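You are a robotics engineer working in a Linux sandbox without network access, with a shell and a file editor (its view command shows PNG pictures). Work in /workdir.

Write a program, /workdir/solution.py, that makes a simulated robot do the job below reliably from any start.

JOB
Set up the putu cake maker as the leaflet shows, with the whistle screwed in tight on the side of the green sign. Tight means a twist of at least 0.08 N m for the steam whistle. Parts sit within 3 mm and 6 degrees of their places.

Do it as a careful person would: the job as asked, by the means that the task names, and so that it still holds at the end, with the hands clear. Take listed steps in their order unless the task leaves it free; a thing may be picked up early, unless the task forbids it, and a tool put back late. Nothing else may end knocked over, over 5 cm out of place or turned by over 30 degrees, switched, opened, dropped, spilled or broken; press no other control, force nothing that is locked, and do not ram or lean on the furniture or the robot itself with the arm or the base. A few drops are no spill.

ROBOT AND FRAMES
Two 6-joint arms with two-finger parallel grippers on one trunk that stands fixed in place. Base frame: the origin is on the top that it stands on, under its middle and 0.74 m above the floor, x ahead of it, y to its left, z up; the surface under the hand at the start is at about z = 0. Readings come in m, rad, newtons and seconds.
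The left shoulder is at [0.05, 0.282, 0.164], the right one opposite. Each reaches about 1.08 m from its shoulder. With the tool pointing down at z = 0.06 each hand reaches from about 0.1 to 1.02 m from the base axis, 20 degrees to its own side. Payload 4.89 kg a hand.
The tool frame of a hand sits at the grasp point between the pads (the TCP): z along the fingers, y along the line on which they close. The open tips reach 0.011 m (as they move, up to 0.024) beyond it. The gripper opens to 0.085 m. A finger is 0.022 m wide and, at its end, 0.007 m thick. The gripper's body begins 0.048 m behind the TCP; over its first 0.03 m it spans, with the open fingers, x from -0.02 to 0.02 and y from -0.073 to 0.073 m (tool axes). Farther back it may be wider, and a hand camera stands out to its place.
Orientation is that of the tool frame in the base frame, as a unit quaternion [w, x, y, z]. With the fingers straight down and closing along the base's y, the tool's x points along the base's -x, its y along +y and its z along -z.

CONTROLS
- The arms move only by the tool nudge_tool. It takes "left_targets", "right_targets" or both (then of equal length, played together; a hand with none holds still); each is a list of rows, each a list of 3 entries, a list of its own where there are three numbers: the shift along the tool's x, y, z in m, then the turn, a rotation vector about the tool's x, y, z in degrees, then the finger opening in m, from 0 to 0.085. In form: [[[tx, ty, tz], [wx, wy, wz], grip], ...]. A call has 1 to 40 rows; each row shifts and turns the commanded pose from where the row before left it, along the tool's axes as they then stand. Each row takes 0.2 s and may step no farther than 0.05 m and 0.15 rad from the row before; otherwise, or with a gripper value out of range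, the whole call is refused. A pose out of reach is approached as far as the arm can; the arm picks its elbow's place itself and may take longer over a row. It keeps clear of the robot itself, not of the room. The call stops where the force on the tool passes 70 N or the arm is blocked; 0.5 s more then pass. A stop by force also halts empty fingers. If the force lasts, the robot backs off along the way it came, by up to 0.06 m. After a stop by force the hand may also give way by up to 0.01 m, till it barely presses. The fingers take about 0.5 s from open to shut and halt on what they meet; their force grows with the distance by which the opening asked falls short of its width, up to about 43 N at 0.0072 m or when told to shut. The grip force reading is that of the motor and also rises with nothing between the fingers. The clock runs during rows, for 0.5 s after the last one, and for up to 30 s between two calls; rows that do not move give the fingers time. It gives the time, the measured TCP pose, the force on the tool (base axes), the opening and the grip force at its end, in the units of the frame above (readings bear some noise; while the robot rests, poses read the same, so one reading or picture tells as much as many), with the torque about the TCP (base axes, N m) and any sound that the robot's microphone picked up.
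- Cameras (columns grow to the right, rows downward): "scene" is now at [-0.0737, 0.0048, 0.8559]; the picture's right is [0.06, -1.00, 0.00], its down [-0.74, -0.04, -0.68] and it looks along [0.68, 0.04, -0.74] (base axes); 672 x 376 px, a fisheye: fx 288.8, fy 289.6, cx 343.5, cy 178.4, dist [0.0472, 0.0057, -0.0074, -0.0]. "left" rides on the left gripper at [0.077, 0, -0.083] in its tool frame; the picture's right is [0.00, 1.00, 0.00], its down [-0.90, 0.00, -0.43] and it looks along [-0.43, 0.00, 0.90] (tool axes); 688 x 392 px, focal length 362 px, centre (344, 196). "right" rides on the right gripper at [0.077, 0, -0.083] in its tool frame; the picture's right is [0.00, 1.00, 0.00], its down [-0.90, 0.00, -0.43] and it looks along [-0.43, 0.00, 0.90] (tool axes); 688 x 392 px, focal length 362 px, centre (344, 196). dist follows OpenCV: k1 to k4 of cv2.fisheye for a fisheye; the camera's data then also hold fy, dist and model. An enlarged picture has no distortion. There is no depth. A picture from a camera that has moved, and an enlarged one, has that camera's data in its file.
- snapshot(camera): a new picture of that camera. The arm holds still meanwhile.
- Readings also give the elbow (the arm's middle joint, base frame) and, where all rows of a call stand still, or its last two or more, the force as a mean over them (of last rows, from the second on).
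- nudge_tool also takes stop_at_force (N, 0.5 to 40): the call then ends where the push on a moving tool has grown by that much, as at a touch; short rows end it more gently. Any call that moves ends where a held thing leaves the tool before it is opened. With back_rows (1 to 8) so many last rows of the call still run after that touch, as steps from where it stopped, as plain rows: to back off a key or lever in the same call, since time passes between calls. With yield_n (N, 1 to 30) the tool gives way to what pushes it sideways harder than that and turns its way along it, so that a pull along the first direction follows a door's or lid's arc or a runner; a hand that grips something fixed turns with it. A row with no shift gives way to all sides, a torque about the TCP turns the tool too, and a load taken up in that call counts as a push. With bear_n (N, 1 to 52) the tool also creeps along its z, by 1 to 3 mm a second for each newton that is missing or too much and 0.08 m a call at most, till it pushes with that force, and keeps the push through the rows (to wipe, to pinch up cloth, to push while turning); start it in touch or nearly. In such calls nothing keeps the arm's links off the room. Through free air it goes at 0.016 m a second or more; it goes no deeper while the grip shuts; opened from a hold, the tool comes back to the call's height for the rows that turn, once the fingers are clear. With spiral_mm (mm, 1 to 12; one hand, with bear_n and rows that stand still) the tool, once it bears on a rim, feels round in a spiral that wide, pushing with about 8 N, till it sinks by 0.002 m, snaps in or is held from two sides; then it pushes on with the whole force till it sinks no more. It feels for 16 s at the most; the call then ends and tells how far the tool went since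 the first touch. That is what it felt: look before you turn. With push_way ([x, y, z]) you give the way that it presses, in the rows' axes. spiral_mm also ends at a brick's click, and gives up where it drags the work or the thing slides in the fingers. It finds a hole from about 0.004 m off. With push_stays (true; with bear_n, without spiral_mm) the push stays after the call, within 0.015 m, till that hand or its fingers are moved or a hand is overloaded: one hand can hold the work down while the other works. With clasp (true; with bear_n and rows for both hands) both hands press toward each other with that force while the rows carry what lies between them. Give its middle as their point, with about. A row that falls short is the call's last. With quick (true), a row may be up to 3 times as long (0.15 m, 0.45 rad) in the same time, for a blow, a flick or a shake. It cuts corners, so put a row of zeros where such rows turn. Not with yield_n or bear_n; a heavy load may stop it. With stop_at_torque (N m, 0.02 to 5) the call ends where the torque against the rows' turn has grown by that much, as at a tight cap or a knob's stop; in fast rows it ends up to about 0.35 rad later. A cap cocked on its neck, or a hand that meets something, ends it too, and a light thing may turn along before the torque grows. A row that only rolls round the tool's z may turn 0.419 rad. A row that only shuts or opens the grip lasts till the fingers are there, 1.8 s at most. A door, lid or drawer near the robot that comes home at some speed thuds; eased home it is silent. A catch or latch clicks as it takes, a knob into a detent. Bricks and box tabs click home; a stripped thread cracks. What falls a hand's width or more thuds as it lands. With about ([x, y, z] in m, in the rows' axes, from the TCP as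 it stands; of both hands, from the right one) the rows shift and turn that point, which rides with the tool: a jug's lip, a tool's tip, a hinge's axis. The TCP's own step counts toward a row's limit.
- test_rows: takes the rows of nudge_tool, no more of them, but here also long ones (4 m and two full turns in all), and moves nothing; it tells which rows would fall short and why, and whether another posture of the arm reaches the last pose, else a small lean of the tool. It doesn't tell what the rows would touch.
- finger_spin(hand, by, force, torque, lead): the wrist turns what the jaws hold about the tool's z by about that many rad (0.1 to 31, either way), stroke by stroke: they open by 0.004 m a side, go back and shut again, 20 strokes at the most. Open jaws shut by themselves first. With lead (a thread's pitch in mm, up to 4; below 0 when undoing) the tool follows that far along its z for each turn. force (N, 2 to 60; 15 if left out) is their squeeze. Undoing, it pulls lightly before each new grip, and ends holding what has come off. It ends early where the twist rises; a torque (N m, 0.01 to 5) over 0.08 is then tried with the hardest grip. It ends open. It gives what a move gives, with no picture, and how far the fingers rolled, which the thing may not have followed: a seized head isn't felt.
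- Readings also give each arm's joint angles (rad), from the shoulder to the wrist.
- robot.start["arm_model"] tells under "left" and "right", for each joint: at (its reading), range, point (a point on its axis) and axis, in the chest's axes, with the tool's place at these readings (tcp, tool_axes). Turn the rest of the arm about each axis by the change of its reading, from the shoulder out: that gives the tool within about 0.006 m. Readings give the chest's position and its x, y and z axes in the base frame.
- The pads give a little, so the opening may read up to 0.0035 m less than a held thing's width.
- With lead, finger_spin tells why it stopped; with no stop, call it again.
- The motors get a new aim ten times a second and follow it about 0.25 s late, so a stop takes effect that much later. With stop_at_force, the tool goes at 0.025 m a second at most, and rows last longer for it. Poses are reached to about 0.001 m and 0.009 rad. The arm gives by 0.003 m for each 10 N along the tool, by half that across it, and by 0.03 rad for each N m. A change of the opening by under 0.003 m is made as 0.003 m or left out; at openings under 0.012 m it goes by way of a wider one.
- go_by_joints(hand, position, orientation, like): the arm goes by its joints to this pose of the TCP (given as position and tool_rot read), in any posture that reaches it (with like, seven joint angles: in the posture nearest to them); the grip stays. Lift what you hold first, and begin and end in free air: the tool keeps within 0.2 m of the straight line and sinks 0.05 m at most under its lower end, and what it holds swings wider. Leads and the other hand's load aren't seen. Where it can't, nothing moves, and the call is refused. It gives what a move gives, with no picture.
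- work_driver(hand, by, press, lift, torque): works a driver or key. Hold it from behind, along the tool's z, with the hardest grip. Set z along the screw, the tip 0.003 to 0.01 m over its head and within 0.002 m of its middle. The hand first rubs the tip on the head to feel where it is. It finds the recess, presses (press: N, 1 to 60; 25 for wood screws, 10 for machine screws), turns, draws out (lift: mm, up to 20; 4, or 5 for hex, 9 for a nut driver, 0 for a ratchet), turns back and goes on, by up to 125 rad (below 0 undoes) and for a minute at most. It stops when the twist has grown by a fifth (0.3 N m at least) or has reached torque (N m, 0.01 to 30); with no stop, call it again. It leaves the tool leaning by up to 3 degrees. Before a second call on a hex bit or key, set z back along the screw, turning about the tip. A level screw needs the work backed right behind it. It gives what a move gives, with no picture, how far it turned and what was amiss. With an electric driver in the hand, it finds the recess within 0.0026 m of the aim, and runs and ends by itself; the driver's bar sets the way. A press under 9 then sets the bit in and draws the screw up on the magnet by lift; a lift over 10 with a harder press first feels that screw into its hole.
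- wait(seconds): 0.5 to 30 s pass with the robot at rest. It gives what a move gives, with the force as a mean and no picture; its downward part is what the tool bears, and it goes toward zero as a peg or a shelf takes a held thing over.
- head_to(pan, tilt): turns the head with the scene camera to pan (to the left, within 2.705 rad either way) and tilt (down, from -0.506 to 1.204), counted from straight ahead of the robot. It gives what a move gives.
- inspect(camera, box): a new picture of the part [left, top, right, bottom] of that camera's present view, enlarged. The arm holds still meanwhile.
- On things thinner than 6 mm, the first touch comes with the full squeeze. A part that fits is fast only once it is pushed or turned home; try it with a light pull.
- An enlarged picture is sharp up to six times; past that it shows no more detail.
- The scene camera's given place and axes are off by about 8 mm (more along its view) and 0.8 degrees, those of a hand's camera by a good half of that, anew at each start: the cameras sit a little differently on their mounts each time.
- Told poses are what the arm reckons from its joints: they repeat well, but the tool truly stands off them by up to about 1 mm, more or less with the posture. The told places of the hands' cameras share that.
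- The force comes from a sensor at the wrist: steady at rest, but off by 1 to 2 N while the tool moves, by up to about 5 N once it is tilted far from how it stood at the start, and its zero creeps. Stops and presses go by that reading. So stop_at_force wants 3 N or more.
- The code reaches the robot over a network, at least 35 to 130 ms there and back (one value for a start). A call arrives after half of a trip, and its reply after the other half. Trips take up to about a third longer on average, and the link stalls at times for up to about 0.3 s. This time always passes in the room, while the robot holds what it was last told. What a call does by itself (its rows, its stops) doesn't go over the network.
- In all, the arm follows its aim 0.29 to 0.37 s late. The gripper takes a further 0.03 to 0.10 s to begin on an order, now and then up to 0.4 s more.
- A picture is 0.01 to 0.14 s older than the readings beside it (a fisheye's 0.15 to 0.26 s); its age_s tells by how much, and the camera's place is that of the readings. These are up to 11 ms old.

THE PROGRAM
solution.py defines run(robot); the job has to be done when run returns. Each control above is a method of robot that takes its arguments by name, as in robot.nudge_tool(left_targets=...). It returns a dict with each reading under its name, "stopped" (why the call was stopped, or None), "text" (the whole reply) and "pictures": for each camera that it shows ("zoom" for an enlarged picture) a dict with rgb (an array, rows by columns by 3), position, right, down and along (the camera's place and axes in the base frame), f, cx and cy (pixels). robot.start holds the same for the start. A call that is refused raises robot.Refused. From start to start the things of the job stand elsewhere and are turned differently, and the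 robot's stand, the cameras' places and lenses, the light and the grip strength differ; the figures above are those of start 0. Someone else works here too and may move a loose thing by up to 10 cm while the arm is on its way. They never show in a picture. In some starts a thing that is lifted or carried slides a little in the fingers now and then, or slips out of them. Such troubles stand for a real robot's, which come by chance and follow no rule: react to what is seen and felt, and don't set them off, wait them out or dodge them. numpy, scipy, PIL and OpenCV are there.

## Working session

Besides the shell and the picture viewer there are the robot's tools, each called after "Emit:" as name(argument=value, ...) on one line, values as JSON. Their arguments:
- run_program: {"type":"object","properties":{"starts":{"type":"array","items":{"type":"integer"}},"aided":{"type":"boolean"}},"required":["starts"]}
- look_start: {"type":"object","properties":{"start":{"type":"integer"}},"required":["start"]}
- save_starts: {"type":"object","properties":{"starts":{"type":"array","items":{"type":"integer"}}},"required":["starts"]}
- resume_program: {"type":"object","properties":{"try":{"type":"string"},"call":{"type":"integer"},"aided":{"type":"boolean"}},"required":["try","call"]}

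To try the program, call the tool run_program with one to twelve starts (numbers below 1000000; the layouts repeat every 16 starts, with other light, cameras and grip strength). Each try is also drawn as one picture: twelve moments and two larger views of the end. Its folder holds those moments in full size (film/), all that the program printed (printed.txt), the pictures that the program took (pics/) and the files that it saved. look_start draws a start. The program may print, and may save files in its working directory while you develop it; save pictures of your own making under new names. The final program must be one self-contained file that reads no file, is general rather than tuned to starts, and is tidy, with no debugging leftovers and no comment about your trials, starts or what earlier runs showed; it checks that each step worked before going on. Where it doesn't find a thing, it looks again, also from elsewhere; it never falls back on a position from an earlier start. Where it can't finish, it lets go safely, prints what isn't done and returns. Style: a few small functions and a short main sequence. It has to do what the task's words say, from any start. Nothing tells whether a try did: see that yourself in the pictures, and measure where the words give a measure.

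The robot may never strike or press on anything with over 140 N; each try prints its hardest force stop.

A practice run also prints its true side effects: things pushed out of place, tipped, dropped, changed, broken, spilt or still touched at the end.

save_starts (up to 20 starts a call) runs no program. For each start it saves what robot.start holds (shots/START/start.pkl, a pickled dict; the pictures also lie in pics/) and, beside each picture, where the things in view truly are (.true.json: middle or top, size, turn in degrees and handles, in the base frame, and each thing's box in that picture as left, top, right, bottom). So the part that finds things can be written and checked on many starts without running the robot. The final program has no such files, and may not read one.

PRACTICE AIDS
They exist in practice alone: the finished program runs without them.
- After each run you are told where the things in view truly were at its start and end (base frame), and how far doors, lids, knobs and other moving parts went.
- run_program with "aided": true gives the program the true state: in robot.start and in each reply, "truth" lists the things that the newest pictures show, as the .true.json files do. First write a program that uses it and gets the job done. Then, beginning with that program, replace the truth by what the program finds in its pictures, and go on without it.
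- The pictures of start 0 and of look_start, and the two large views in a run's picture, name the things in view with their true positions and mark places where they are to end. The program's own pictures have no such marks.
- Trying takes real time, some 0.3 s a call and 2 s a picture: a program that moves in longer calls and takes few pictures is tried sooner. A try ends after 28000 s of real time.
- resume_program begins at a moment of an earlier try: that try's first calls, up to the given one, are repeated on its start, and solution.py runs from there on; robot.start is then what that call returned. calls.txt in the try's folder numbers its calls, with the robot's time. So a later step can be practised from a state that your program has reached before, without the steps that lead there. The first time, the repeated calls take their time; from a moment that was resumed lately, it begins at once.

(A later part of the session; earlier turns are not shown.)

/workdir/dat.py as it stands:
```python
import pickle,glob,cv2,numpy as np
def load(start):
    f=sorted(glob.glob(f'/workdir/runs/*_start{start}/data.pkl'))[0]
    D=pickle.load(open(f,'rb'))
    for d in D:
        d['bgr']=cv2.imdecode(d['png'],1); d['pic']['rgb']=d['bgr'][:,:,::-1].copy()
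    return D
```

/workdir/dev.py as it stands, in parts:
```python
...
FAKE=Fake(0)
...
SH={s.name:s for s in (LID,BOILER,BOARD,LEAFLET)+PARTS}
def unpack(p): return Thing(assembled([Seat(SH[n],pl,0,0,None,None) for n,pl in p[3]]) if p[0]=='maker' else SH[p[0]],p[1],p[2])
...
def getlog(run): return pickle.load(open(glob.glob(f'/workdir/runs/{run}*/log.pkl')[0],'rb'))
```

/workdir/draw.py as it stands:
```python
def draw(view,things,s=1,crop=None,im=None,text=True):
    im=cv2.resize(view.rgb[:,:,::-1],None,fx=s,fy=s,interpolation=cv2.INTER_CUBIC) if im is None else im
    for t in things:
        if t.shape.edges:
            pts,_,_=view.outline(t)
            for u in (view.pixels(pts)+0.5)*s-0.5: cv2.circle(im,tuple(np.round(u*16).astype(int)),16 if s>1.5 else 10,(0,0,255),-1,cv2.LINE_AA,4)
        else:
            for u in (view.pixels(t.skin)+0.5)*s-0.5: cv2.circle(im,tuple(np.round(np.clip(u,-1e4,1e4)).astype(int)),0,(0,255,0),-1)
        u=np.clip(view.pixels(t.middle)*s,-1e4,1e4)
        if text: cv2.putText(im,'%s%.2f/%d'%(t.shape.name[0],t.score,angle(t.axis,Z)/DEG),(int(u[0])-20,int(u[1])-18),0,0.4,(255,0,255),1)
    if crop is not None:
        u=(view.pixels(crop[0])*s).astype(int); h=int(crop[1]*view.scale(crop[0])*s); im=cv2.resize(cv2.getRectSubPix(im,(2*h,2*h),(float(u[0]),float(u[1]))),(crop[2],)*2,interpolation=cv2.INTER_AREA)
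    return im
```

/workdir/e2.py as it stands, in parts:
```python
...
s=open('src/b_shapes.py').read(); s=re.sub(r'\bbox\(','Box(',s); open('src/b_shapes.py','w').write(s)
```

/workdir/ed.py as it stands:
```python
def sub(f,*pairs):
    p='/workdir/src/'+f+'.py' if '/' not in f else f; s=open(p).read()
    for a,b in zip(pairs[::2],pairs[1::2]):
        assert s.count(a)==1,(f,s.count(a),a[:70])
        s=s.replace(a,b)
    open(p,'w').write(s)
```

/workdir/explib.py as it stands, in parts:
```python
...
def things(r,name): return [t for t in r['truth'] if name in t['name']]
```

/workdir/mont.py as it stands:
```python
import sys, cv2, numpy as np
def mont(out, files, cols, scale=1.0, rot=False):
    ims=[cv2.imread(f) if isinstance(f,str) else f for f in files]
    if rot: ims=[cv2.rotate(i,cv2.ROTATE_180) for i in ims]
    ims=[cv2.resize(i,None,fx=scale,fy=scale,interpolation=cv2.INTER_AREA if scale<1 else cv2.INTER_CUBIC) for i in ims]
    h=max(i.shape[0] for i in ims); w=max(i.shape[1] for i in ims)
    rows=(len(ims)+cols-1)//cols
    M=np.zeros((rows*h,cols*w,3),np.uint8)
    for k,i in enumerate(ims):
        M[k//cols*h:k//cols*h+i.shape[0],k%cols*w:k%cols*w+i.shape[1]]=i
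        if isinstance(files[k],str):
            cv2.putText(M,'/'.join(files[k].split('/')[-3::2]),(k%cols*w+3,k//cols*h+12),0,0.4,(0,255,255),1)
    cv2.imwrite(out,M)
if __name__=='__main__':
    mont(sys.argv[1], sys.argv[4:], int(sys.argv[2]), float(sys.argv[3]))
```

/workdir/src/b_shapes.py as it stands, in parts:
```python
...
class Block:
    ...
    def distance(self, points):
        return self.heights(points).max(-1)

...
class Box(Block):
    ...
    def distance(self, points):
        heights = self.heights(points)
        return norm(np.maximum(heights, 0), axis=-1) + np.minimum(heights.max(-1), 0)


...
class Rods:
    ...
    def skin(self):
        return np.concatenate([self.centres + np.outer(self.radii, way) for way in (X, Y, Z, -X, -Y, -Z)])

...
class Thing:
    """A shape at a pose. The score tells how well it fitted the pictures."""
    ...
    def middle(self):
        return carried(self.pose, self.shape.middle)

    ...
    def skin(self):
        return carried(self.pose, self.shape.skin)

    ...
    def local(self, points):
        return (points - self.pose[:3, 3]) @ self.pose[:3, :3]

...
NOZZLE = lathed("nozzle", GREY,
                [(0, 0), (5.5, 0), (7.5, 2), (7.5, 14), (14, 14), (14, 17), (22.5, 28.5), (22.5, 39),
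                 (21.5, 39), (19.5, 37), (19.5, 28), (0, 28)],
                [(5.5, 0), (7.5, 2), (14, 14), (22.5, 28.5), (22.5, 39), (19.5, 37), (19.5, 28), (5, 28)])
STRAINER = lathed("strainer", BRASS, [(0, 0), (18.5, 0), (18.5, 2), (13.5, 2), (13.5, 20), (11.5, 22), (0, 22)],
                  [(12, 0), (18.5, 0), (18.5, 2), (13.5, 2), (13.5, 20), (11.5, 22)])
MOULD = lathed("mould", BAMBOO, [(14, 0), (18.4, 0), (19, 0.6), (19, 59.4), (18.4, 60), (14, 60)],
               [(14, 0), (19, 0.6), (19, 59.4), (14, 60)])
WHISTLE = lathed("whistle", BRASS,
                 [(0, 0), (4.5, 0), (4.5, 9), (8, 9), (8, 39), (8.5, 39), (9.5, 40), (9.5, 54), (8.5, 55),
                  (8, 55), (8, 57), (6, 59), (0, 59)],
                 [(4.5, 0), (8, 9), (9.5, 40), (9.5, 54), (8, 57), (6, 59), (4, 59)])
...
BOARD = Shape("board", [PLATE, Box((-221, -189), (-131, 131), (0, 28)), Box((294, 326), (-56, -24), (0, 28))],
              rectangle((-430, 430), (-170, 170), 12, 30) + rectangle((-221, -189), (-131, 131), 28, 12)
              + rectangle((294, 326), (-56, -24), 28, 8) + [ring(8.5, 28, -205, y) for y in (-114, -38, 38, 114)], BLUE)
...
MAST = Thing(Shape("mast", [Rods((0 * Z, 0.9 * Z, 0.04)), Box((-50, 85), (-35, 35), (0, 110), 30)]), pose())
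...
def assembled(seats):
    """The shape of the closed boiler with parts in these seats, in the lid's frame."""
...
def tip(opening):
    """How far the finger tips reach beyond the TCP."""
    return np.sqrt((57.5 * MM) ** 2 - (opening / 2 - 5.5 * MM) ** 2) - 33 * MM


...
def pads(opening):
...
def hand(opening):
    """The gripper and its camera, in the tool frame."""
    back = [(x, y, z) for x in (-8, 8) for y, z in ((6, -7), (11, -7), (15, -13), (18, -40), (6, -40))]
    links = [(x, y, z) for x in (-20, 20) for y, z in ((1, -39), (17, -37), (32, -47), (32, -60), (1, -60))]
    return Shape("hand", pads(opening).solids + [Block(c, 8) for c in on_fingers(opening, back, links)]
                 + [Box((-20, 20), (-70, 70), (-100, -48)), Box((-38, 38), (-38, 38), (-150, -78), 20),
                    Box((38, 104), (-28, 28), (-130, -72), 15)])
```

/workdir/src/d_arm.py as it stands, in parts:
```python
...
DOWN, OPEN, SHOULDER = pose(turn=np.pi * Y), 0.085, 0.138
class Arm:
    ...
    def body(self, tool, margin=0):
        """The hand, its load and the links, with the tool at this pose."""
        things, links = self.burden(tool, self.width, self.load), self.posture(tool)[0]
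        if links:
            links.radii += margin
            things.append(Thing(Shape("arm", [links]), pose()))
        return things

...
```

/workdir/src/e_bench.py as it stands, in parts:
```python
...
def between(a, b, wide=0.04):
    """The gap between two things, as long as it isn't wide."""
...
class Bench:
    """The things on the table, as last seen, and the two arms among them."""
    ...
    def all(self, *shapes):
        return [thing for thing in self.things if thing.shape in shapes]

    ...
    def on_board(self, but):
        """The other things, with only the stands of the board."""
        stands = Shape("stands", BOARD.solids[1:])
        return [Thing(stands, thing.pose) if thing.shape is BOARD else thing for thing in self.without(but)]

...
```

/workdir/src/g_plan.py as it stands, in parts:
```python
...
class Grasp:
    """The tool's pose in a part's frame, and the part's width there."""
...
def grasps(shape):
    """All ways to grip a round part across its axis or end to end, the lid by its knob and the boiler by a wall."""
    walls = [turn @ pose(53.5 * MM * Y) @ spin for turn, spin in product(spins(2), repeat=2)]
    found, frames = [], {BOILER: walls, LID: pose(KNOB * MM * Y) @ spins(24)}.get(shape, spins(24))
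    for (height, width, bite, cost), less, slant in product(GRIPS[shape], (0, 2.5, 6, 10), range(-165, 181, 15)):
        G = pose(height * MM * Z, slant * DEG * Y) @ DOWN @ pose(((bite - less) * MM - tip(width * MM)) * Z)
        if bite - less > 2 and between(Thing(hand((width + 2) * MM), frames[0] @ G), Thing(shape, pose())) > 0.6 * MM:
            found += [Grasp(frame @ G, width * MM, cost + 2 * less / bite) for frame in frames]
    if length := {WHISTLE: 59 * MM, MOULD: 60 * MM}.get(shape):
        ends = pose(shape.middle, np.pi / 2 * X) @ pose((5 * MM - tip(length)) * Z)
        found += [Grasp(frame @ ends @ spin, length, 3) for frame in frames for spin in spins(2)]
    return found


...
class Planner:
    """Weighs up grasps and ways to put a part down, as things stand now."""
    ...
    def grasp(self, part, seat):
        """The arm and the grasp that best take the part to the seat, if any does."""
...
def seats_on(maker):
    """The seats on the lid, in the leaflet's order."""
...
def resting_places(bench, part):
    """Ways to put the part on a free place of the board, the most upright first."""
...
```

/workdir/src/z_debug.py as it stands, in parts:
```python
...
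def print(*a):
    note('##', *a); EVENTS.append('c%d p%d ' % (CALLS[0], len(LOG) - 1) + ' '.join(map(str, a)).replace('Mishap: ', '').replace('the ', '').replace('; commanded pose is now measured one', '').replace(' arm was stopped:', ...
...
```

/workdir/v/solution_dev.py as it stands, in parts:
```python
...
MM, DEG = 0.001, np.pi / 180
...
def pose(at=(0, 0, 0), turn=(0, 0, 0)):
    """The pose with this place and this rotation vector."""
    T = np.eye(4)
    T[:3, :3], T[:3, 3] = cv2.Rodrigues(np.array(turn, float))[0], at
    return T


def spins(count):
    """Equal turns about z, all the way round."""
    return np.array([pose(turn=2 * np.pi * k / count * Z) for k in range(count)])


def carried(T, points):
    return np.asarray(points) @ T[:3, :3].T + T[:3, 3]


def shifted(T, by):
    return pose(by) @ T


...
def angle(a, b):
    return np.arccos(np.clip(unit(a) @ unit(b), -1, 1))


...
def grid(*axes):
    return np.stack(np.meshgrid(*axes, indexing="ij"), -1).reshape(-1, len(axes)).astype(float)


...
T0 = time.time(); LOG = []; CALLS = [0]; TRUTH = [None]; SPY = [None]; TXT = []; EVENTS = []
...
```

View /workdir/v/a.png

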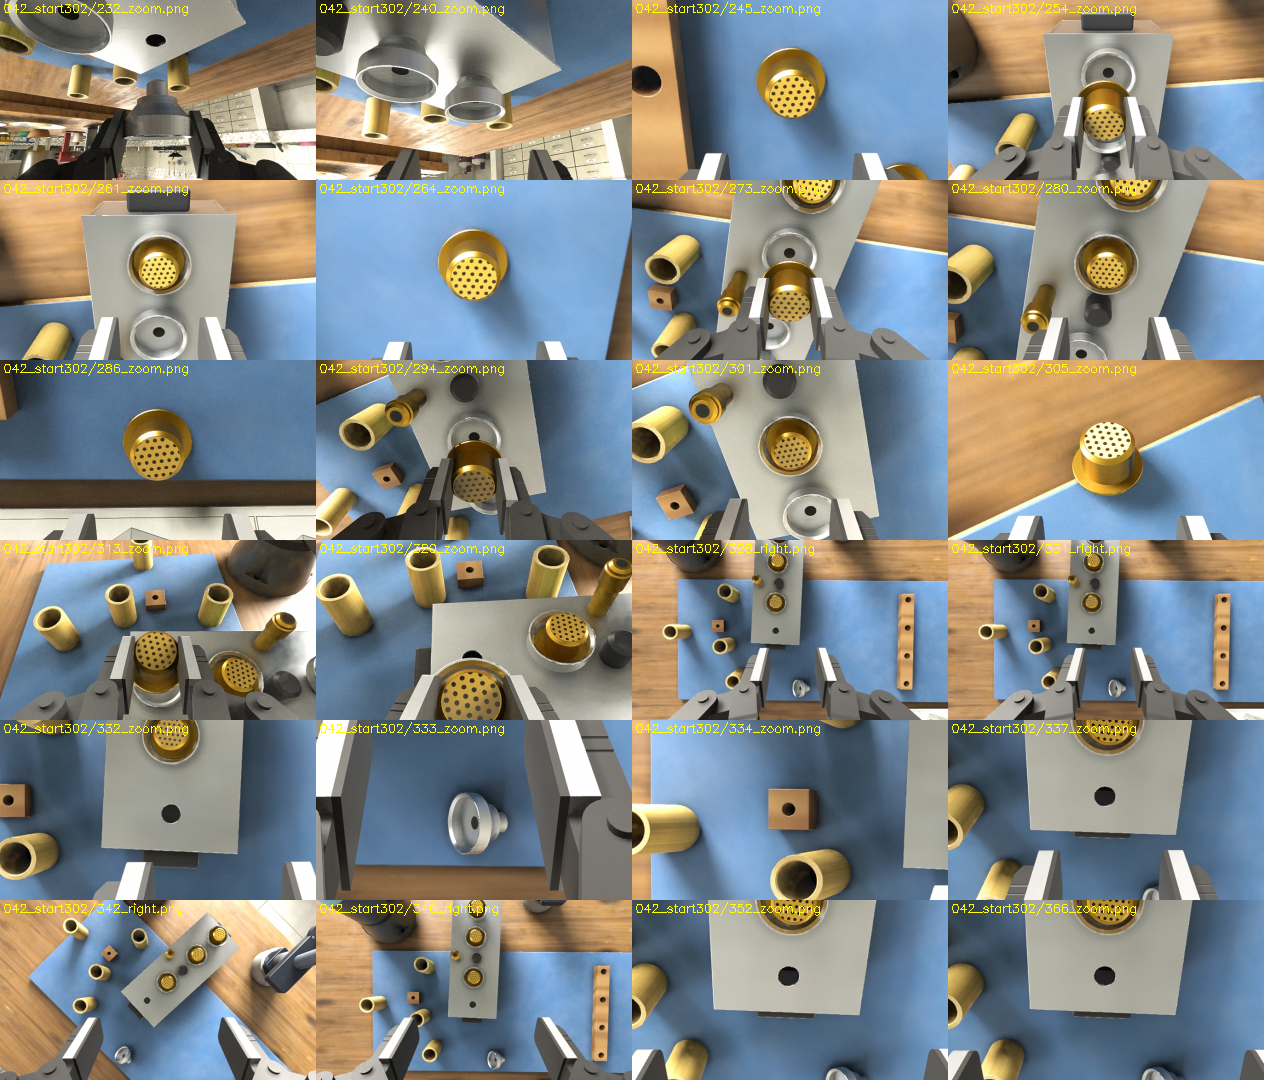

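```bash
cd /workdir && P=runs/042_start305/pics; python mont.py v/a.png 3 0.6 $P/244_left.png $P/{248,249,255,258,308}_zoom.png $P/316_right.png $P/{317,320}_zoom.png; python - <<'EOF'
import json
for i in (313,320,286):
    print(json.load(open(f'/workdir/runs/042_start302/pics/{i}_zoom.json')))
EOF
sed -n 312,322p runs/042_start302/calls.txt
```

```text
{'position': [0.3054, -0.1381, 0.2854], 'right': [-0.9951, 0.0984, -0.0055], 'down': [0.0843, 0.8213, -0.5644], 'along': [-0.051, -0.5621, -0.8256], 'f': 427.3, 'cx': 341.0, 'cy': 160.7, 'age_s': 0.075}
{'position': [0.3104, -0.0755, 0.2841], 'right': [-0.9942, 0.1072, -0.009], 'down': [0.095, 0.8347, -0.5424], 'along': [-0.0507, -0.5401, -0.8401], 'f': 615.0, 'cx': 343.2, 'cy': 219.8, 'age_s': 0.093}
{'position': [0.4048, 0.2564, 0.2054], 'right': [-0.0006, 0.9999, 0.0132], 'down': [0.9004, -0.0052, 0.4349], 'along': [0.435, 0.0122, -0.9004], 'f': 792.9, 'cx': 348.4, 'cy': 238.7, 'age_s': 0.102}
312 647.9 s test_rows
313 651.4 s nudge_tool
314 651.5 s snapshot
315 652.2 s test_rows
316 655.5 s nudge_tool
317 655.6 s snapshot
318 655.9 s inspect
319 657.6 s inspect
320 660.1 s inspect
321 663.2 s test_rows
322 665.5 s nudge_tool
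```

View /workdir/v/a.png

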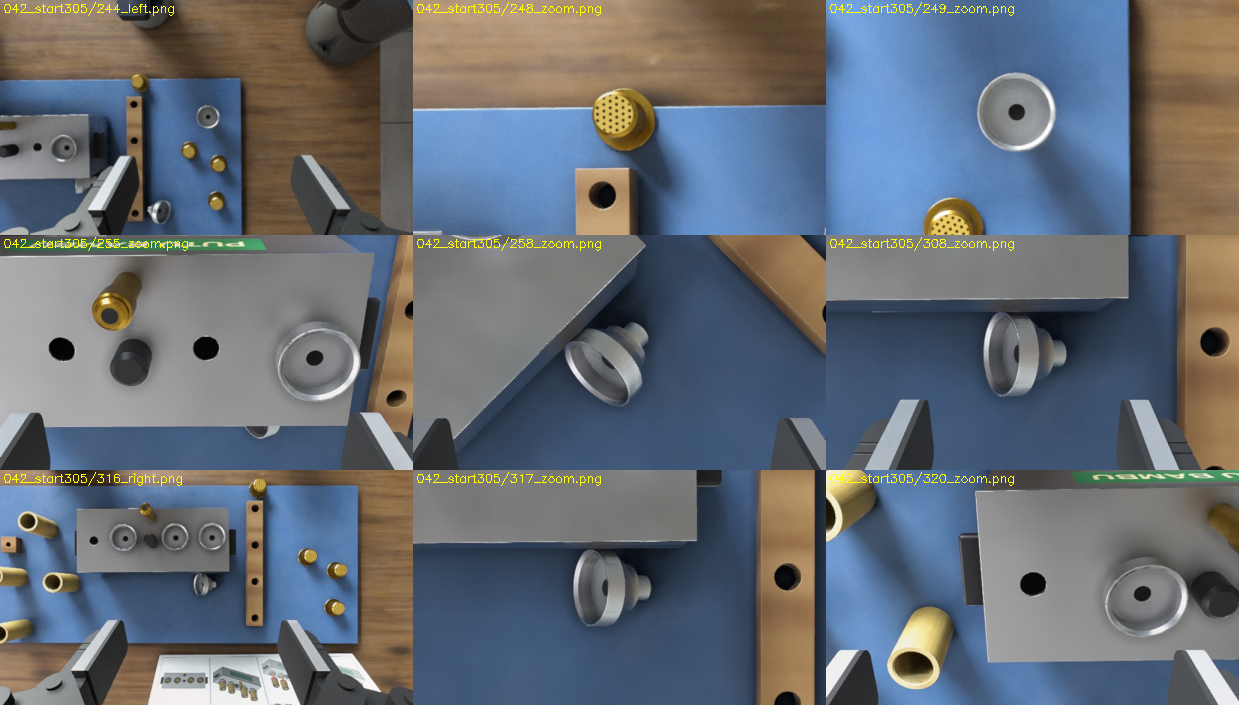

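```bash
cd /workdir && cat > nook.py <<'EOF'
# share of fallen parts next to the maker / rack that have no grasp:  nook.py shape n
import sys
from dev import *
from multiprocessing import Pool
LOGS={r:getlog(r) for r in ('041_start215','041_start1039','041_start1077','041_start1052','041_start1054','041_start1059')}
def scene(r):
    e=[e for e in LOGS[r] if any(p[0]=='maker' and len(p[3])==3 for p in e['things'])][0]
    return [unpack(p) for p in e['things']]
def case(name,k):
    rng=np.random.default_rng(k); r=list(LOGS)[k%len(LOGS)]; sh=SH[name]
    b=Bench(FAKE); b.things=scene(r); b.maker,=[t for t in b.things if t.shape.name=='maker']; board,=b.all(BOARD)
    b.maker.shape=assembled(seats_on(b.maker)[:{'whistle':0,'nozzle':3,'strainer':7,'mould':11}[name]])
    for a in b.arms: a.tool=a.home
    solid=[t for t in b.on_board(None)]
    while True:
        tilt=rng.choice({'nozzle':[61,61,61,180],'strainer':[105,105,180,0],'mould':[90],'whistle':[87]}[name])
        T=pose(turn=rng.uniform(0,7)*Z)@pose(turn=tilt*DEG*Y)@pose(-sh.middle)
        p=np.r_[rng.uniform(0.08,0.5),rng.uniform(-0.4,0.2),0]
        floor=12*MM if board.distance(p+6*MM*Z)<0 else 0
        T=shifted(T,p+(floor-Thing(sh,T).skin[:,2].min())*Z); part=Thing(sh,T,0.6)
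        if between(part,board)<-0.6*MM: continue
        g=[between(part,t) for t in solid+[MAST]]
        if 0<min(g)<8*MM and solid[int(np.argmin(g))%len(solid)].shape.name in ('maker','stands'): break
    b.things.append(part)
    seat=[s for s in seats_on(b.maker) if s.shape is sh][-1]
    return b,part,seat,tilt,solid[int(np.argmin(g))].shape.name
def one(a):
    b,part,seat,tilt,near=case(*a); t0=time.time()
    pl=Planner(b,part)
    for n,target in enumerate(chain([seat],resting_places(b,part))):
        if r:=pl.grasp(part,target): return (a[1],tilt,near,n,round(r[1].width*1e3),round(time.time()-t0))
    return (a[1],tilt,near,None,b.maker.local(part.middle).round(3).tolist(),part.middle.round(3).tolist(),round(time.time()-t0))
if __name__=='__main__':
    for name in sys.argv[2:]:
        with Pool(2) as P: R=P.map(one,[(name,k) for k in range(int(sys.argv[1]))],1)
        bad=[r for r in R if r[3] is None]
        import collections
        print(name,len(bad),'of',len(R),'widths',dict(collections.Counter((r[4],r[3]>0) for r in R if r[3] is not None)),'max time',max(r[-1] for r in R))
        print('  ',' '.join('%d:%d%s(%d,%d|x%d)'%(r[0],r[1],r[2][0],r[4][0]*1e3,r[4][1]*1e3,r[5][0]*1e3) for r in bad))
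EOF
time OMP_NUM_THREADS=1 timeout 560 python nook.py 60 nozzle strainer mould whistle
```

```text
multiprocessing.pool.RemoteTraceback: 
"""
Traceback (most recent call last):
  File "/workdir/nook.py", line 28, in one
    b,part,seat,tilt,near=case(*a); t0=time.time()
                          ~~~~^^^^
  File "/workdir/nook.py", line 26, in case
    return b,part,seat,tilt,solid[int(np.argmin(g))].shape.name
                            ~~~~~^^^^^^^^^^^^^^^^^^^
IndexError: list index out of range
"""

The above exception was the direct cause of the following exception:

Traceback (most recent call last):
  File "/workdir/nook.py", line 35, in <module>
    with Pool(2) as P: R=P.map(one,[(name,k) for k in range(int(sys.argv[1]))],1)
                         ~~~~~^^^^^^^^^^^^^^^^^^^^^^^^^^^^^^^^^^^^^^^^^^^^^^^^^^^
IndexError: list index out of range

real	1m31.145s
user	2m57.623s
sys	0m1.320s
```

```bash
cd /workdir && sed -i 's/    solid=\[t for t in b.on_board(None)\]/    solid=b.on_board(None)+[MAST]/; s/for t in solid+\[MAST\]\]/for t in solid]/' nook.py && time OMP_NUM_THREADS=1 timeout 570 python nook.py 60 nozzle strainer mould whistle
```

```text
nozzle 16 of 60 widths {(45, False): 19, (15, True): 19, (45, True): 6} max time 6
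   3:61m(53,-76|x285) 7:180m(-90,80|x216) 10:61m(148,-57|x343) 12:61m(-154,-77|x110) 13:61m(-166,43|x297) 15:61m(67,71|x141) 18:61m(-88,86|x285) 21:61m(82,87|x127) 23:61m(-156,29|x307) 27:61m(-169,47|x131) 33:61m(1,-74|x275) 38:61m(168,-44|x178) 39:61m(159,-73|x298) 44:61m(-69,77|x351) 55:61m(66,90|x90) 56:61m(6,82|x339)
strainer 17 of 60 widths {(37, True): 35, (27, False): 7, (27, True): 1} max time 8
   3:105m(149,58|x166) 5:105m(119,-74|x196) 10:105m(-49,-78|x145) 12:0m(155,-10|x263) 16:0m(159,5|x360) 18:180m(-141,-72|x117) 23:105m(-156,29|x307) 24:105m(-132,-72|x120) 28:0m(-107,-76|x87) 33:180m(-158,52|x127) 36:105s(-144,257|x432) 40:180m(27,-74|x220) 44:105m(-69,77|x351) 48:180m(-77,-75|x134) 49:105m(158,-39|x103) 55:0m(73,70|x98) 59:0m(104,-77|x193)
mould 9 of 60 widths {(38, False): 41, (60, True): 6, (38, True): 4} max time 11
   5:90m(167,-56|x213) 6:90m(-51,-88|x129) 15:90m(-171,-13|x190) 28:90m(-73,-95|x119) 32:90m(170,33|x252) 37:90m(81,84|x82) 45:90m(-73,98|x95) 49:90s(-147,82|x258) 52:90m(-106,-87|x87)
whistle 20 of 60 widths {(16, True): 15, (19, False): 15, (19, True): 2, (59, True): 6, (16, False): 2} max time 9
   0:87s(-118,114|x302) 3:87m(-164,-28|x205) 10:87m(-64,-89|x128) 18:87m(66,79|x322) 20:87m(118,75|x305) 21:87m(151,57|x168) 22:87s(68,-150|x253) 26:87m(-25,-82|x187) 28:87m(-66,-82|x127) 30:87m(114,-86|x179) 31:87s(-171,76|x280) 32:87m(23,68|x320) 34:87m(-32,-70|x162) 36:87m(15,-72|x163) 42:87m(25,-77|x162) 50:87m(14,-76|x183) 51:87m(159,15|x210) 53:87s(-230,21|x301) 58:87m(-72,87|x138) 59:87s(-169,-19|x259)
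real	8m0.167s
user	15m36.968s
sys	0m1.603s
```

```bash
cd /workdir && python - <<'EOF'
from ed import sub
sub('src/g_plan.py','''    """All ways to grip a round part across its axis or end to end, the lid by its knob and the boiler by a wall."""
''','''    """All ways to grip a round part across, end to end or by its rim, the lid by its knob and the boiler by a wall."""
''','''    if length := {WHISTLE: 59 * MM, MOULD: 60 * MM}.get(shape):
        ends = pose(shape.middle, np.pi / 2 * X) @ pose((5 * MM - tip(length)) * Z)
        found += [Grasp(frame @ ends @ spin, length, 3) for frame in frames for spin in spins(2)]
    return found
''','''    if shape in (WHISTLE, STRAINER, MOULD):
        length = 2 * shape.middle[2]
        ends = pose(shape.middle, np.pi / 2 * X) @ pose((0.55 * shape.skin[:, 0].max() - tip(length)) * Z)
        found += [Grasp(frame @ ends @ spin, length, 3) for frame in frames for spin in spins(2)]
    for slant, side in product((0, 30, 45, 60, -30, -45, -60) if shape is NOZZLE else (), (-1, 1)):
        corner = np.array([-8 * np.sign(slant), 0, tip(5 * MM) / MM - 1.5 * bool(slant)]) * MM
        rim = pose(np.array([0, 20 * side, 32]) * MM, slant * DEG * Y) @ DOWN @ pose(-corner)
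        found += [Grasp(frame @ rim, 5 * MM, 3.5) for frame in frames]
    return found
''')
EOF
cat > rim.py <<'EOF'
from dev import *
N=Thing(NOZZLE,pose())
for g in grasps(NOZZLE):
    if g.width==5*MM and abs(g.pose[1,1]-1)<1e-6 and g.pose[1,3]>0:
        out=[]
        for w in (3,4,5,6,7,13,19):
            P=pads(w*MM); r=[]
            for s in P.solids:
                pts=grid(np.arange(-11,11.1,.5),np.arange(-20,20,.25),np.arange(0,30,.5))*MM; pts=pts[s.distance(pts)<=0]
                r.append(N.distance(carried(g.pose,pts)).min()*1e3)
            out.append('%d:(%.1f %.1f)'%(w,*r))
        low=carried(g.pose,pads(5*MM).skin)
        print('slant %3.0f'%(np.arcsin(-g.pose[0,2])/DEG),'lowest',(low[low[:,2].argmin()]*1e3).round(1),' '.join(out), 'hand %.1f'%(1e3*between(Thing(hand(0.019),g.pose),N)))
EOF
python rim.py
```

```text
slant  -0 lowest [ 8.  17.5 32. ] 3:(-1.5 -1.0) 4:(-1.5 -0.5) 5:(-1.2 0.0) 6:(-0.8 0.5) 7:(-0.2 1.0) 13:(2.0 4.0) 19:(4.2 7.0) hand 4.0
slant  30 lowest [-0.7 17.5 30.7] 3:(-1.4 -1.0) 4:(-1.0 -0.5) 5:(-0.8 0.0) 6:(-0.5 0.5) 7:(-0.1 1.0) 13:(1.2 4.0) 19:(2.7 7.0) hand 2.1
slant  45 lowest [-1.1 17.5 30.9] 3:(-1.0 -1.0) 4:(-0.5 -0.5) 5:(-0.1 0.0) 6:(0.2 0.5) 7:(0.6 1.0) 13:(2.6 4.0) 19:(3.3 7.0) hand 3.0
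slant  60 lowest [ 2.8 17.5 30.2] 3:(-1.5 -1.0) 4:(-1.5 -0.5) 5:(-1.5 0.0) 6:(-1.5 0.5) 7:(-1.5 1.0) 13:(-0.7 4.0) 19:(0.2 7.0) hand 0.2
slant -30 lowest [ 0.8 17.5 30.7] 3:(-1.4 -1.0) 4:(-1.0 -0.5) 5:(-0.8 0.0) 6:(-0.5 0.5) 7:(-0.1 1.0) 13:(1.2 4.0) 19:(2.7 7.0) hand 2.3
slant -45 lowest [ 1.1 17.5 30.9] 3:(-1.0 -1.0) 4:(-0.5 -0.5) 5:(-0.1 0.0) 6:(0.2 0.5) 7:(0.6 1.0) 13:(2.6 4.0) 19:(3.3 7.0) hand 3.0
slant -60 lowest [-2.8 17.5 30.2] 3:(-1.5 -1.0) 4:(-1.5 -0.5) 5:(-1.5 0.0) 6:(-1.5 0.5) 7:(-1.5 1.0) 13:(-0.7 4.0) 19:(0.2 7.0) hand 0.3
```

```bash
cd /workdir && python - <<'EOF'
from ed import sub
sub('src/g_plan.py','''    for slant, side in product((0, 30, 45, 60, -30, -45, -60) if shape is NOZZLE else (), (-1, 1)):
        corner = np.array([-8 * np.sign(slant), 0, tip(5 * MM) / MM - 1.5 * bool(slant)]) * MM
        rim = pose(np.array([0, 20 * side, 32]) * MM, slant * DEG * Y) @ DOWN @ pose(-corner)
        found += [Grasp(frame @ rim, 5 * MM, 3.5) for frame in frames]
''','''    for slant, side in product((-1, 0, 1), (-1, 1)) if shape is NOZZLE else ():
        rim = pose(np.array([0, 20 * side, 31]) * MM, 47 * slant * DEG * Y) @ DOWN @ pose([8 * slant * MM, 0, -tip(0)])
        found += [Grasp(frame @ rim, 6 * MM, 3.5) for frame in frames]
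''')
sub('nook.py','''        with Pool(2) as P: R=P.map(one,[(name,k) for k in range(int(sys.argv[1]))],1)''','''        with Pool(2) as P: R=P.map(one,[(name,k) for k in (BAD[name] if sys.argv[1]=='bad' else range(int(sys.argv[1])))],1)''',
"if __name__=='__main__':","""BAD=dict(nozzle=[3,7,10,12,13,15,18,21,23,27,33,38,39,44,55,56],strainer=[3,5,10,12,16,18,23,24,28,33,36,40,44,48,49,55,59],mould=[5,6,15,28,32,37,45,49,52],whistle=[0,3,10,18,20,21,22,26,28,30,31,32,34,36,42,50,51,53,58,59])
if __name__=='__main__':""")
EOF
sed -i 's/g.width==5\*MM/g.width==6*MM/' rim.py; python rim.py; time OMP_NUM_THREADS=1 timeout 570 python nook.py bad nozzle strainer mould
```

```text
slant -47 lowest [-4.1 17.5 30.7] 3:(-1.5 -1.0) 4:(-1.2 -0.5) 5:(-0.8 0.0) 6:(-0.5 0.5) 7:(-0.2 1.0) 13:(1.7 4.0) 19:(3.0 7.0) hand 2.8
slant  -0 lowest [ 8.  17.5 30.8] 3:(-1.5 -1.0) 4:(-1.5 -0.5) 5:(-1.2 0.0) 6:(-0.8 0.5) 7:(-0.2 1.0) 13:(2.0 4.0) 19:(3.3 7.0) hand 3.0
slant  47 lowest [ 4.1 17.5 30.7] 3:(-1.5 -1.0) 4:(-1.2 -0.5) 5:(-0.8 0.0) 6:(-0.5 0.5) 7:(-0.2 1.0) 13:(1.7 4.0) 19:(3.0 7.0) hand 2.8Traceback (most recent call last):
  File "<stdin>", line 10, in <module>
  File "/workdir/ed.py", line 2, in sub
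    p='/workdir/src/'+f+'.py' if '/' not in f else f; s=open(p).read()
                                                        ~~~~^^^
FileNotFoundError: [Errno 2] No such file or directory: '/workdir/src/nook.py.py'
Traceback (most recent call last):
  File "/workdir/nook.py", line 35, in <module>
    with Pool(2) as P: R=P.map(one,[(name,k) for k in range(int(sys.argv[1]))],1)
                                                            ~~~^^^^^^^^^^^^^
ValueError: invalid literal for int() with base 10: 'bad'

real	0m0.575s
user	0m0.435s
sys	0m0.125s
```

```bash
cd /workdir && python - <<'EOF'
from ed import sub
sub('src/g_plan.py','''        rim = pose(np.array([0, 20 * side, 31]) * MM, 47 * slant * DEG * Y) @ DOWN @ pose([8 * slant * MM, 0, -tip(0)])
''','''        rim = pose(np.array([0, 20 * side, 32]) * MM, 47 * slant * DEG * Y) @ DOWN @ pose([slant / 100, 0, -tip(0)])
''')
sub('./nook.py','''        with Pool(2) as P: R=P.map(one,[(name,k) for k in range(int(sys.argv[1]))],1)''','''        with Pool(2) as P: R=P.map(one,[(name,k) for k in (BAD[name] if sys.argv[1]=='bad' else range(int(sys.argv[1])))],1)''',
"if __name__=='__main__':","""BAD=dict(nozzle=[3,7,10,12,13,15,18,21,23,27,33,38,39,44,55,56],strainer=[3,5,10,12,16,18,23,24,28,33,36,40,44,48,49,55,59],mould=[5,6,15,28,32,37,45,49,52],whistle=[0,3,10,18,20,21,22,26,28,30,31,32,34,36,42,50,51,53,58,59])
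if __name__=='__main__':""")
EOF
python rim.py; time OMP_NUM_THREADS=1 timeout 570 python nook.py bad nozzle strainer mould
```

```text
slant -47 lowest [-2.7 17.5 33.2] 3:(-0.1 -1.0) 4:(0.2 -0.5) 5:(0.7 0.0) 6:(1.0 0.5) 7:(1.5 1.0) 13:(3.8 4.0) 19:(5.5 7.0) hand 4.7
slant  -0 lowest [ 8.  17.5 31.8] 3:(-1.5 -1.0) 4:(-1.5 -0.5) 5:(-1.2 0.0) 6:(-0.8 0.5) 7:(-0.2 1.0) 13:(2.0 4.0) 19:(4.2 7.0) hand 3.9
slant  47 lowest [ 2.7 17.5 33.2] 3:(-0.1 -1.0) 4:(0.2 -0.5) 5:(0.7 0.0) 6:(1.0 0.5) 7:(1.5 1.0) 13:(3.8 4.0) 19:(5.5 7.0) hand 4.2
nozzle 10 of 16 widths {(6, False): 6} max time 7
   7:180m(-90,80|x216) 12:61m(-154,-77|x110) 13:61m(-166,43|x297) 15:61m(67,71|x141) 18:61m(-88,86|x285) 21:61m(82,87|x127) 23:61m(-156,29|x307) 27:61m(-169,47|x131) 38:61m(168,-44|x178) 55:61m(66,90|x90)
strainer 17 of 17 widths {} max time 9
   3:105m(149,58|x166) 5:105m(119,-74|x196) 10:105m(-49,-78|x145) 12:0m(155,-10|x263) 16:0m(159,5|x360) 18:180m(-141,-72|x117) 23:105m(-156,29|x307) 24:105m(-132,-72|x120) 28:0m(-107,-76|x87) 33:180m(-158,52|x127) 36:105s(-144,257|x432) 40:180m(27,-74|x220) 44:105m(-69,77|x351) 48:180m(-77,-75|x134) 49:105m(158,-39|x103) 55:0m(73,70|x98) 59:0m(104,-77|x193)
mould 9 of 9 widths {} max time 5
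   5:90m(167,-56|x213) 6:90m(-51,-88|x129) 15:90m(-171,-13|x190) 28:90m(-73,-95|x119) 32:90m(170,33|x252) 37:90m(81,84|x82) 45:90m(-73,98|x95) 49:90s(-147,82|x258) 52:90m(-106,-87|x87)
real	1m10.159s
user	2m9.418s
sys	0m0.945s
```

```bash
cd /workdir && python - <<'EOF'
from ed import sub
sub('src/g_plan.py','''    if shape in (WHISTLE, STRAINER, MOULD):
        length = 2 * shape.middle[2]
        ends = pose(shape.middle, np.pi / 2 * X) @ pose((0.55 * shape.skin[:, 0].max() - tip(length)) * Z)
''','''    if length := {WHISTLE: 59 * MM, STRAINER: 22 * MM, MOULD: 60 * MM}.get(shape):
        ends = pose(shape.middle, np.pi / 2 * X) @ pose((5 * MM - tip(length)) * Z)
''','[0, 20 * side, 32]','[0, 20 * side, 30]')
EOF
python rim.py; time OMP_NUM_THREADS=1 timeout 570 python nook.py bad strainer nozzle; grep -n "" runs/042_start305/calls.txt | sed -n '226,250p' | tr '\n' ' '
```

```text
slant -47 lowest [-2.7 17.5 31.2] 3:(-0.8 -1.0) 4:(-0.5 -0.5) 5:(-0.1 0.0) 6:(0.2 0.5) 7:(0.6 1.0) 13:(2.8 4.0) 19:(3.5 7.0) hand 3.3
slant  -0 lowest [ 8.  17.5 29.8] 3:(-1.5 -1.0) 4:(-1.5 -0.5) 5:(-1.2 0.0) 6:(-0.8 0.5) 7:(-0.2 1.0) 13:(2.0 4.0) 19:(2.3 7.0) hand 2.0
slant  47 lowest [ 2.7 17.5 31.2] 3:(-0.8 -1.0) 4:(-0.5 -0.5) 5:(-0.1 0.0) 6:(0.2 0.5) 7:(0.6 1.0) 13:(2.8 4.0) 19:(3.5 7.0) hand 3.3
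strainer 17 of 17 widths {} max time 8
   3:105m(149,58|x166) 5:105m(119,-74|x196) 10:105m(-49,-78|x145) 12:0m(155,-10|x263) 16:0m(159,5|x360) 18:180m(-141,-72|x117) 23:105m(-156,29|x307) 24:105m(-132,-72|x120) 28:0m(-107,-76|x87) 33:180m(-158,52|x127) 36:105s(-144,257|x432) 40:180m(27,-74|x220) 44:105m(-69,77|x351) 48:180m(-77,-75|x134) 49:105m(158,-39|x103) 55:0m(73,70|x98) 59:0m(104,-77|x193)
nozzle 10 of 16 widths {(6, False): 6} max time 6
   7:180m(-90,80|x216) 12:61m(-154,-77|x110) 13:61m(-166,43|x297) 15:61m(67,71|x141) 18:61m(-88,86|x285) 21:61m(82,87|x127) 23:61m(-156,29|x307) 27:61m(-169,47|x131) 38:61m(168,-44|x178) 55:61m(66,90|x90)
226:226 444.3 s nudge_tool 227:227 447.0 s nudge_tool 228:228 448.9 s nudge_tool 229:229 450.6 s nudge_tool 230:230 451.2 s test_rows 231:231 455.6 s nudge_tool 232:232 455.7 s inspect 233:233 456.4 s test_rows 234:234 457.9 s nudge_tool 235:235 459.0 s nudge_tool 236:236 463.8 s nudge_tool 237:237 465.1 s nudge_tool 238:238 467.1 s nudge_tool 239:239 467.2 s inspect 240:240 473.7 s test_rows 241:241 477.2 s nudge_tool 242:242 477.3 s inspect 243:243 485.0 s test_rows 244:244 488.9 s nudge_tool 245:245 489.1 s test_rows 246:246 494.4 s nudge_tool 247:247 494.6 s inspect 248:248 495.0 s test_rows 249:249 496.1 s nudge_tool 250:250 498.8 s nudge_tool 
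real	0m51.363s
user	1m34.671s
sys	0m0.766s
```

```bash
cd /workdir && python - <<'EOF'
from ed import sub
sub('src/g_plan.py','{WHISTLE: 59 * MM, STRAINER: 22 * MM, MOULD: 60 * MM}','{WHISTLE: 59 * MM, MOULD: 60 * MM}')
EOF
cat > nook2.py <<'EOF'
import sys
from nook import *
def can(b,part,seat):
    pl=Planner(b,part)
    return any(pl.grasp(part,t) for t in chain([seat],resting_places(b,part)))
def shoulders(b,T):
    sweeps=np.concatenate([arm.base+SHOULDER*spins(72)[:,:3,0] for arm in b.arms])
    return Thing(assembled(seats_on(b.maker)),T).distance(sweeps).min()
def one(a):
    b,part,seat,tilt,near=case(*a); m=b.maker; T0,P0=m.pose,part.pose
    if near!='maker' or can(b,part,seat): return None
    others=[t for t in b.on_board(part) if t is not m]+[MAST]+[t for arm in b.arms for t in arm.body(arm.home)]
    ways=spins(24)[:,:3,0]; out=max(ways,key=lambda w:m.distance(part.middle+0.01*w)); res=[]
    for name,sign in ('A',-1),('B',1):
        r='-'
        for length in 0.04,0.07:
            for w in sorted([w for w in ways if sign*w@out>0.4],key=lambda w:-sign*w@out):
                L=length/abs(w@out)
                mv=[Thing(m.shape,shifted(T0,f*L*w)) for f in (.33,.66,1)]+[Thing(part.shape,shifted(P0,f*length*out)) for f in (.5,1) if sign>0]
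                if min(between(x,t) for x in mv for t in others)<3*MM: continue
                if sign<0 and shoulders(b,mv[2].pose)<min(0.088,shoulders(b,T0)): continue
                if sign<0: m.pose=mv[2].pose
                else: part.pose=mv[-1].pose
                ok=can(b,part,seat); m.pose,part.pose=T0,P0
                r='%d/%d'%(length*1e3,angle(sign*w,out)/DEG) if ok else 'x'
                break
            if r not in '-x': break
        res.append(name+r)
    return '%s%d(%d,%d|x%d) %s'%(a[0][0],a[1],*(m.local(part.middle)[:2]*1e3),part.middle[0]*1e3,' '.join(res))
if __name__=='__main__':
    with Pool(2) as P: R=P.map(one,[(n,k) for n in BAD for k in BAD[n]],1)
    print('; '.join(r for r in R if r))
EOF
time OMP_NUM_THREADS=1 timeout 575 python nook2.py
```

```text
n7(-90,80|x215) A40/0 B40/0; n12(-153,-76|x109) A40/0 B40/14; n13(-165,42|x297) A40/0 B-; n15(66,71|x141) A70/0 B-; n18(-88,86|x284) A40/0 B40/0; n21(81,87|x127) A70/0 B-; n23(-156,29|x306) A40/14 B-; n27(-169,46|x130) A40/0 Bx; n38(168,-43|x177) A40/0 B40/0; n55(66,89|x90) A70/0 Bx; s3(148,57|x166) A40/0 B40/0; s5(119,-73|x196) A40/0 B40/0; s10(-48,-77|x144) Ax Bx; s12(155,-10|x263) A- B40/0; s16(159,4|x359) A40/15 B40/0; s18(-141,-72|x117) A40/0 B-; s23(-156,29|x306) A70/30 B-; s24(-131,-72|x120) A70/14 B-; s28(-107,-76|x86) A70/14 Bx; s33(-158,51|x127) A40/0 B40/0; s40(26,-74|x220) A40/0 B-; s44(-69,76|x351) A40/14 B40/0; s48(-77,-74|x133) A40/0 B-; s49(158,-39|x103) A40/0 B-; s55(73,69|x97) A40/0 B40/0; s59(104,-77|x193) A40/0 B40/0; m5(166,-55|x212) A40/0 B40/0; m6(-51,-87|x129) A40/0 B-; m15(-170,-12|x189) A40/0 Bx; m28(-72,-94|x119) Ax Bx; m32(170,33|x252) A40/0 Bx; m37(81,84|x82) A70/0 Bx; m45(-72,97|x94) A40/0 Bx; m52(-106,-87|x86) A70/14 Bx; w3(-164,-27|x205) A70/30 B70/0; w10(-64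,-89|x128) A70/14 Bx; w18(66,78|x322) A40/0 B40/0; w20(117,74|x305) A40/14 B40/0; w21(150,56|x167) A40/0 B40/0; w26(-24,-81|x186) A40/0 B40/0; w28(-65,-81|x127) Ax Bx; w30(114,-86|x178) A40/0 B40/0; w32(23,67|x320) A40/14 B40/0; w34(-32,-70|x162) Ax B-; w36(15,-72|x163) A40/0 B40/0; w42(24,-76|x161) A40/0 B40/0; w50(13,-75|x183) A40/0 B40/0; w51(158,15|x210) A40/0 B-; w58(-72,87|x138) A- B40/0
real	3m40.289s
user	7m10.461s
sys	0m1.551s
```

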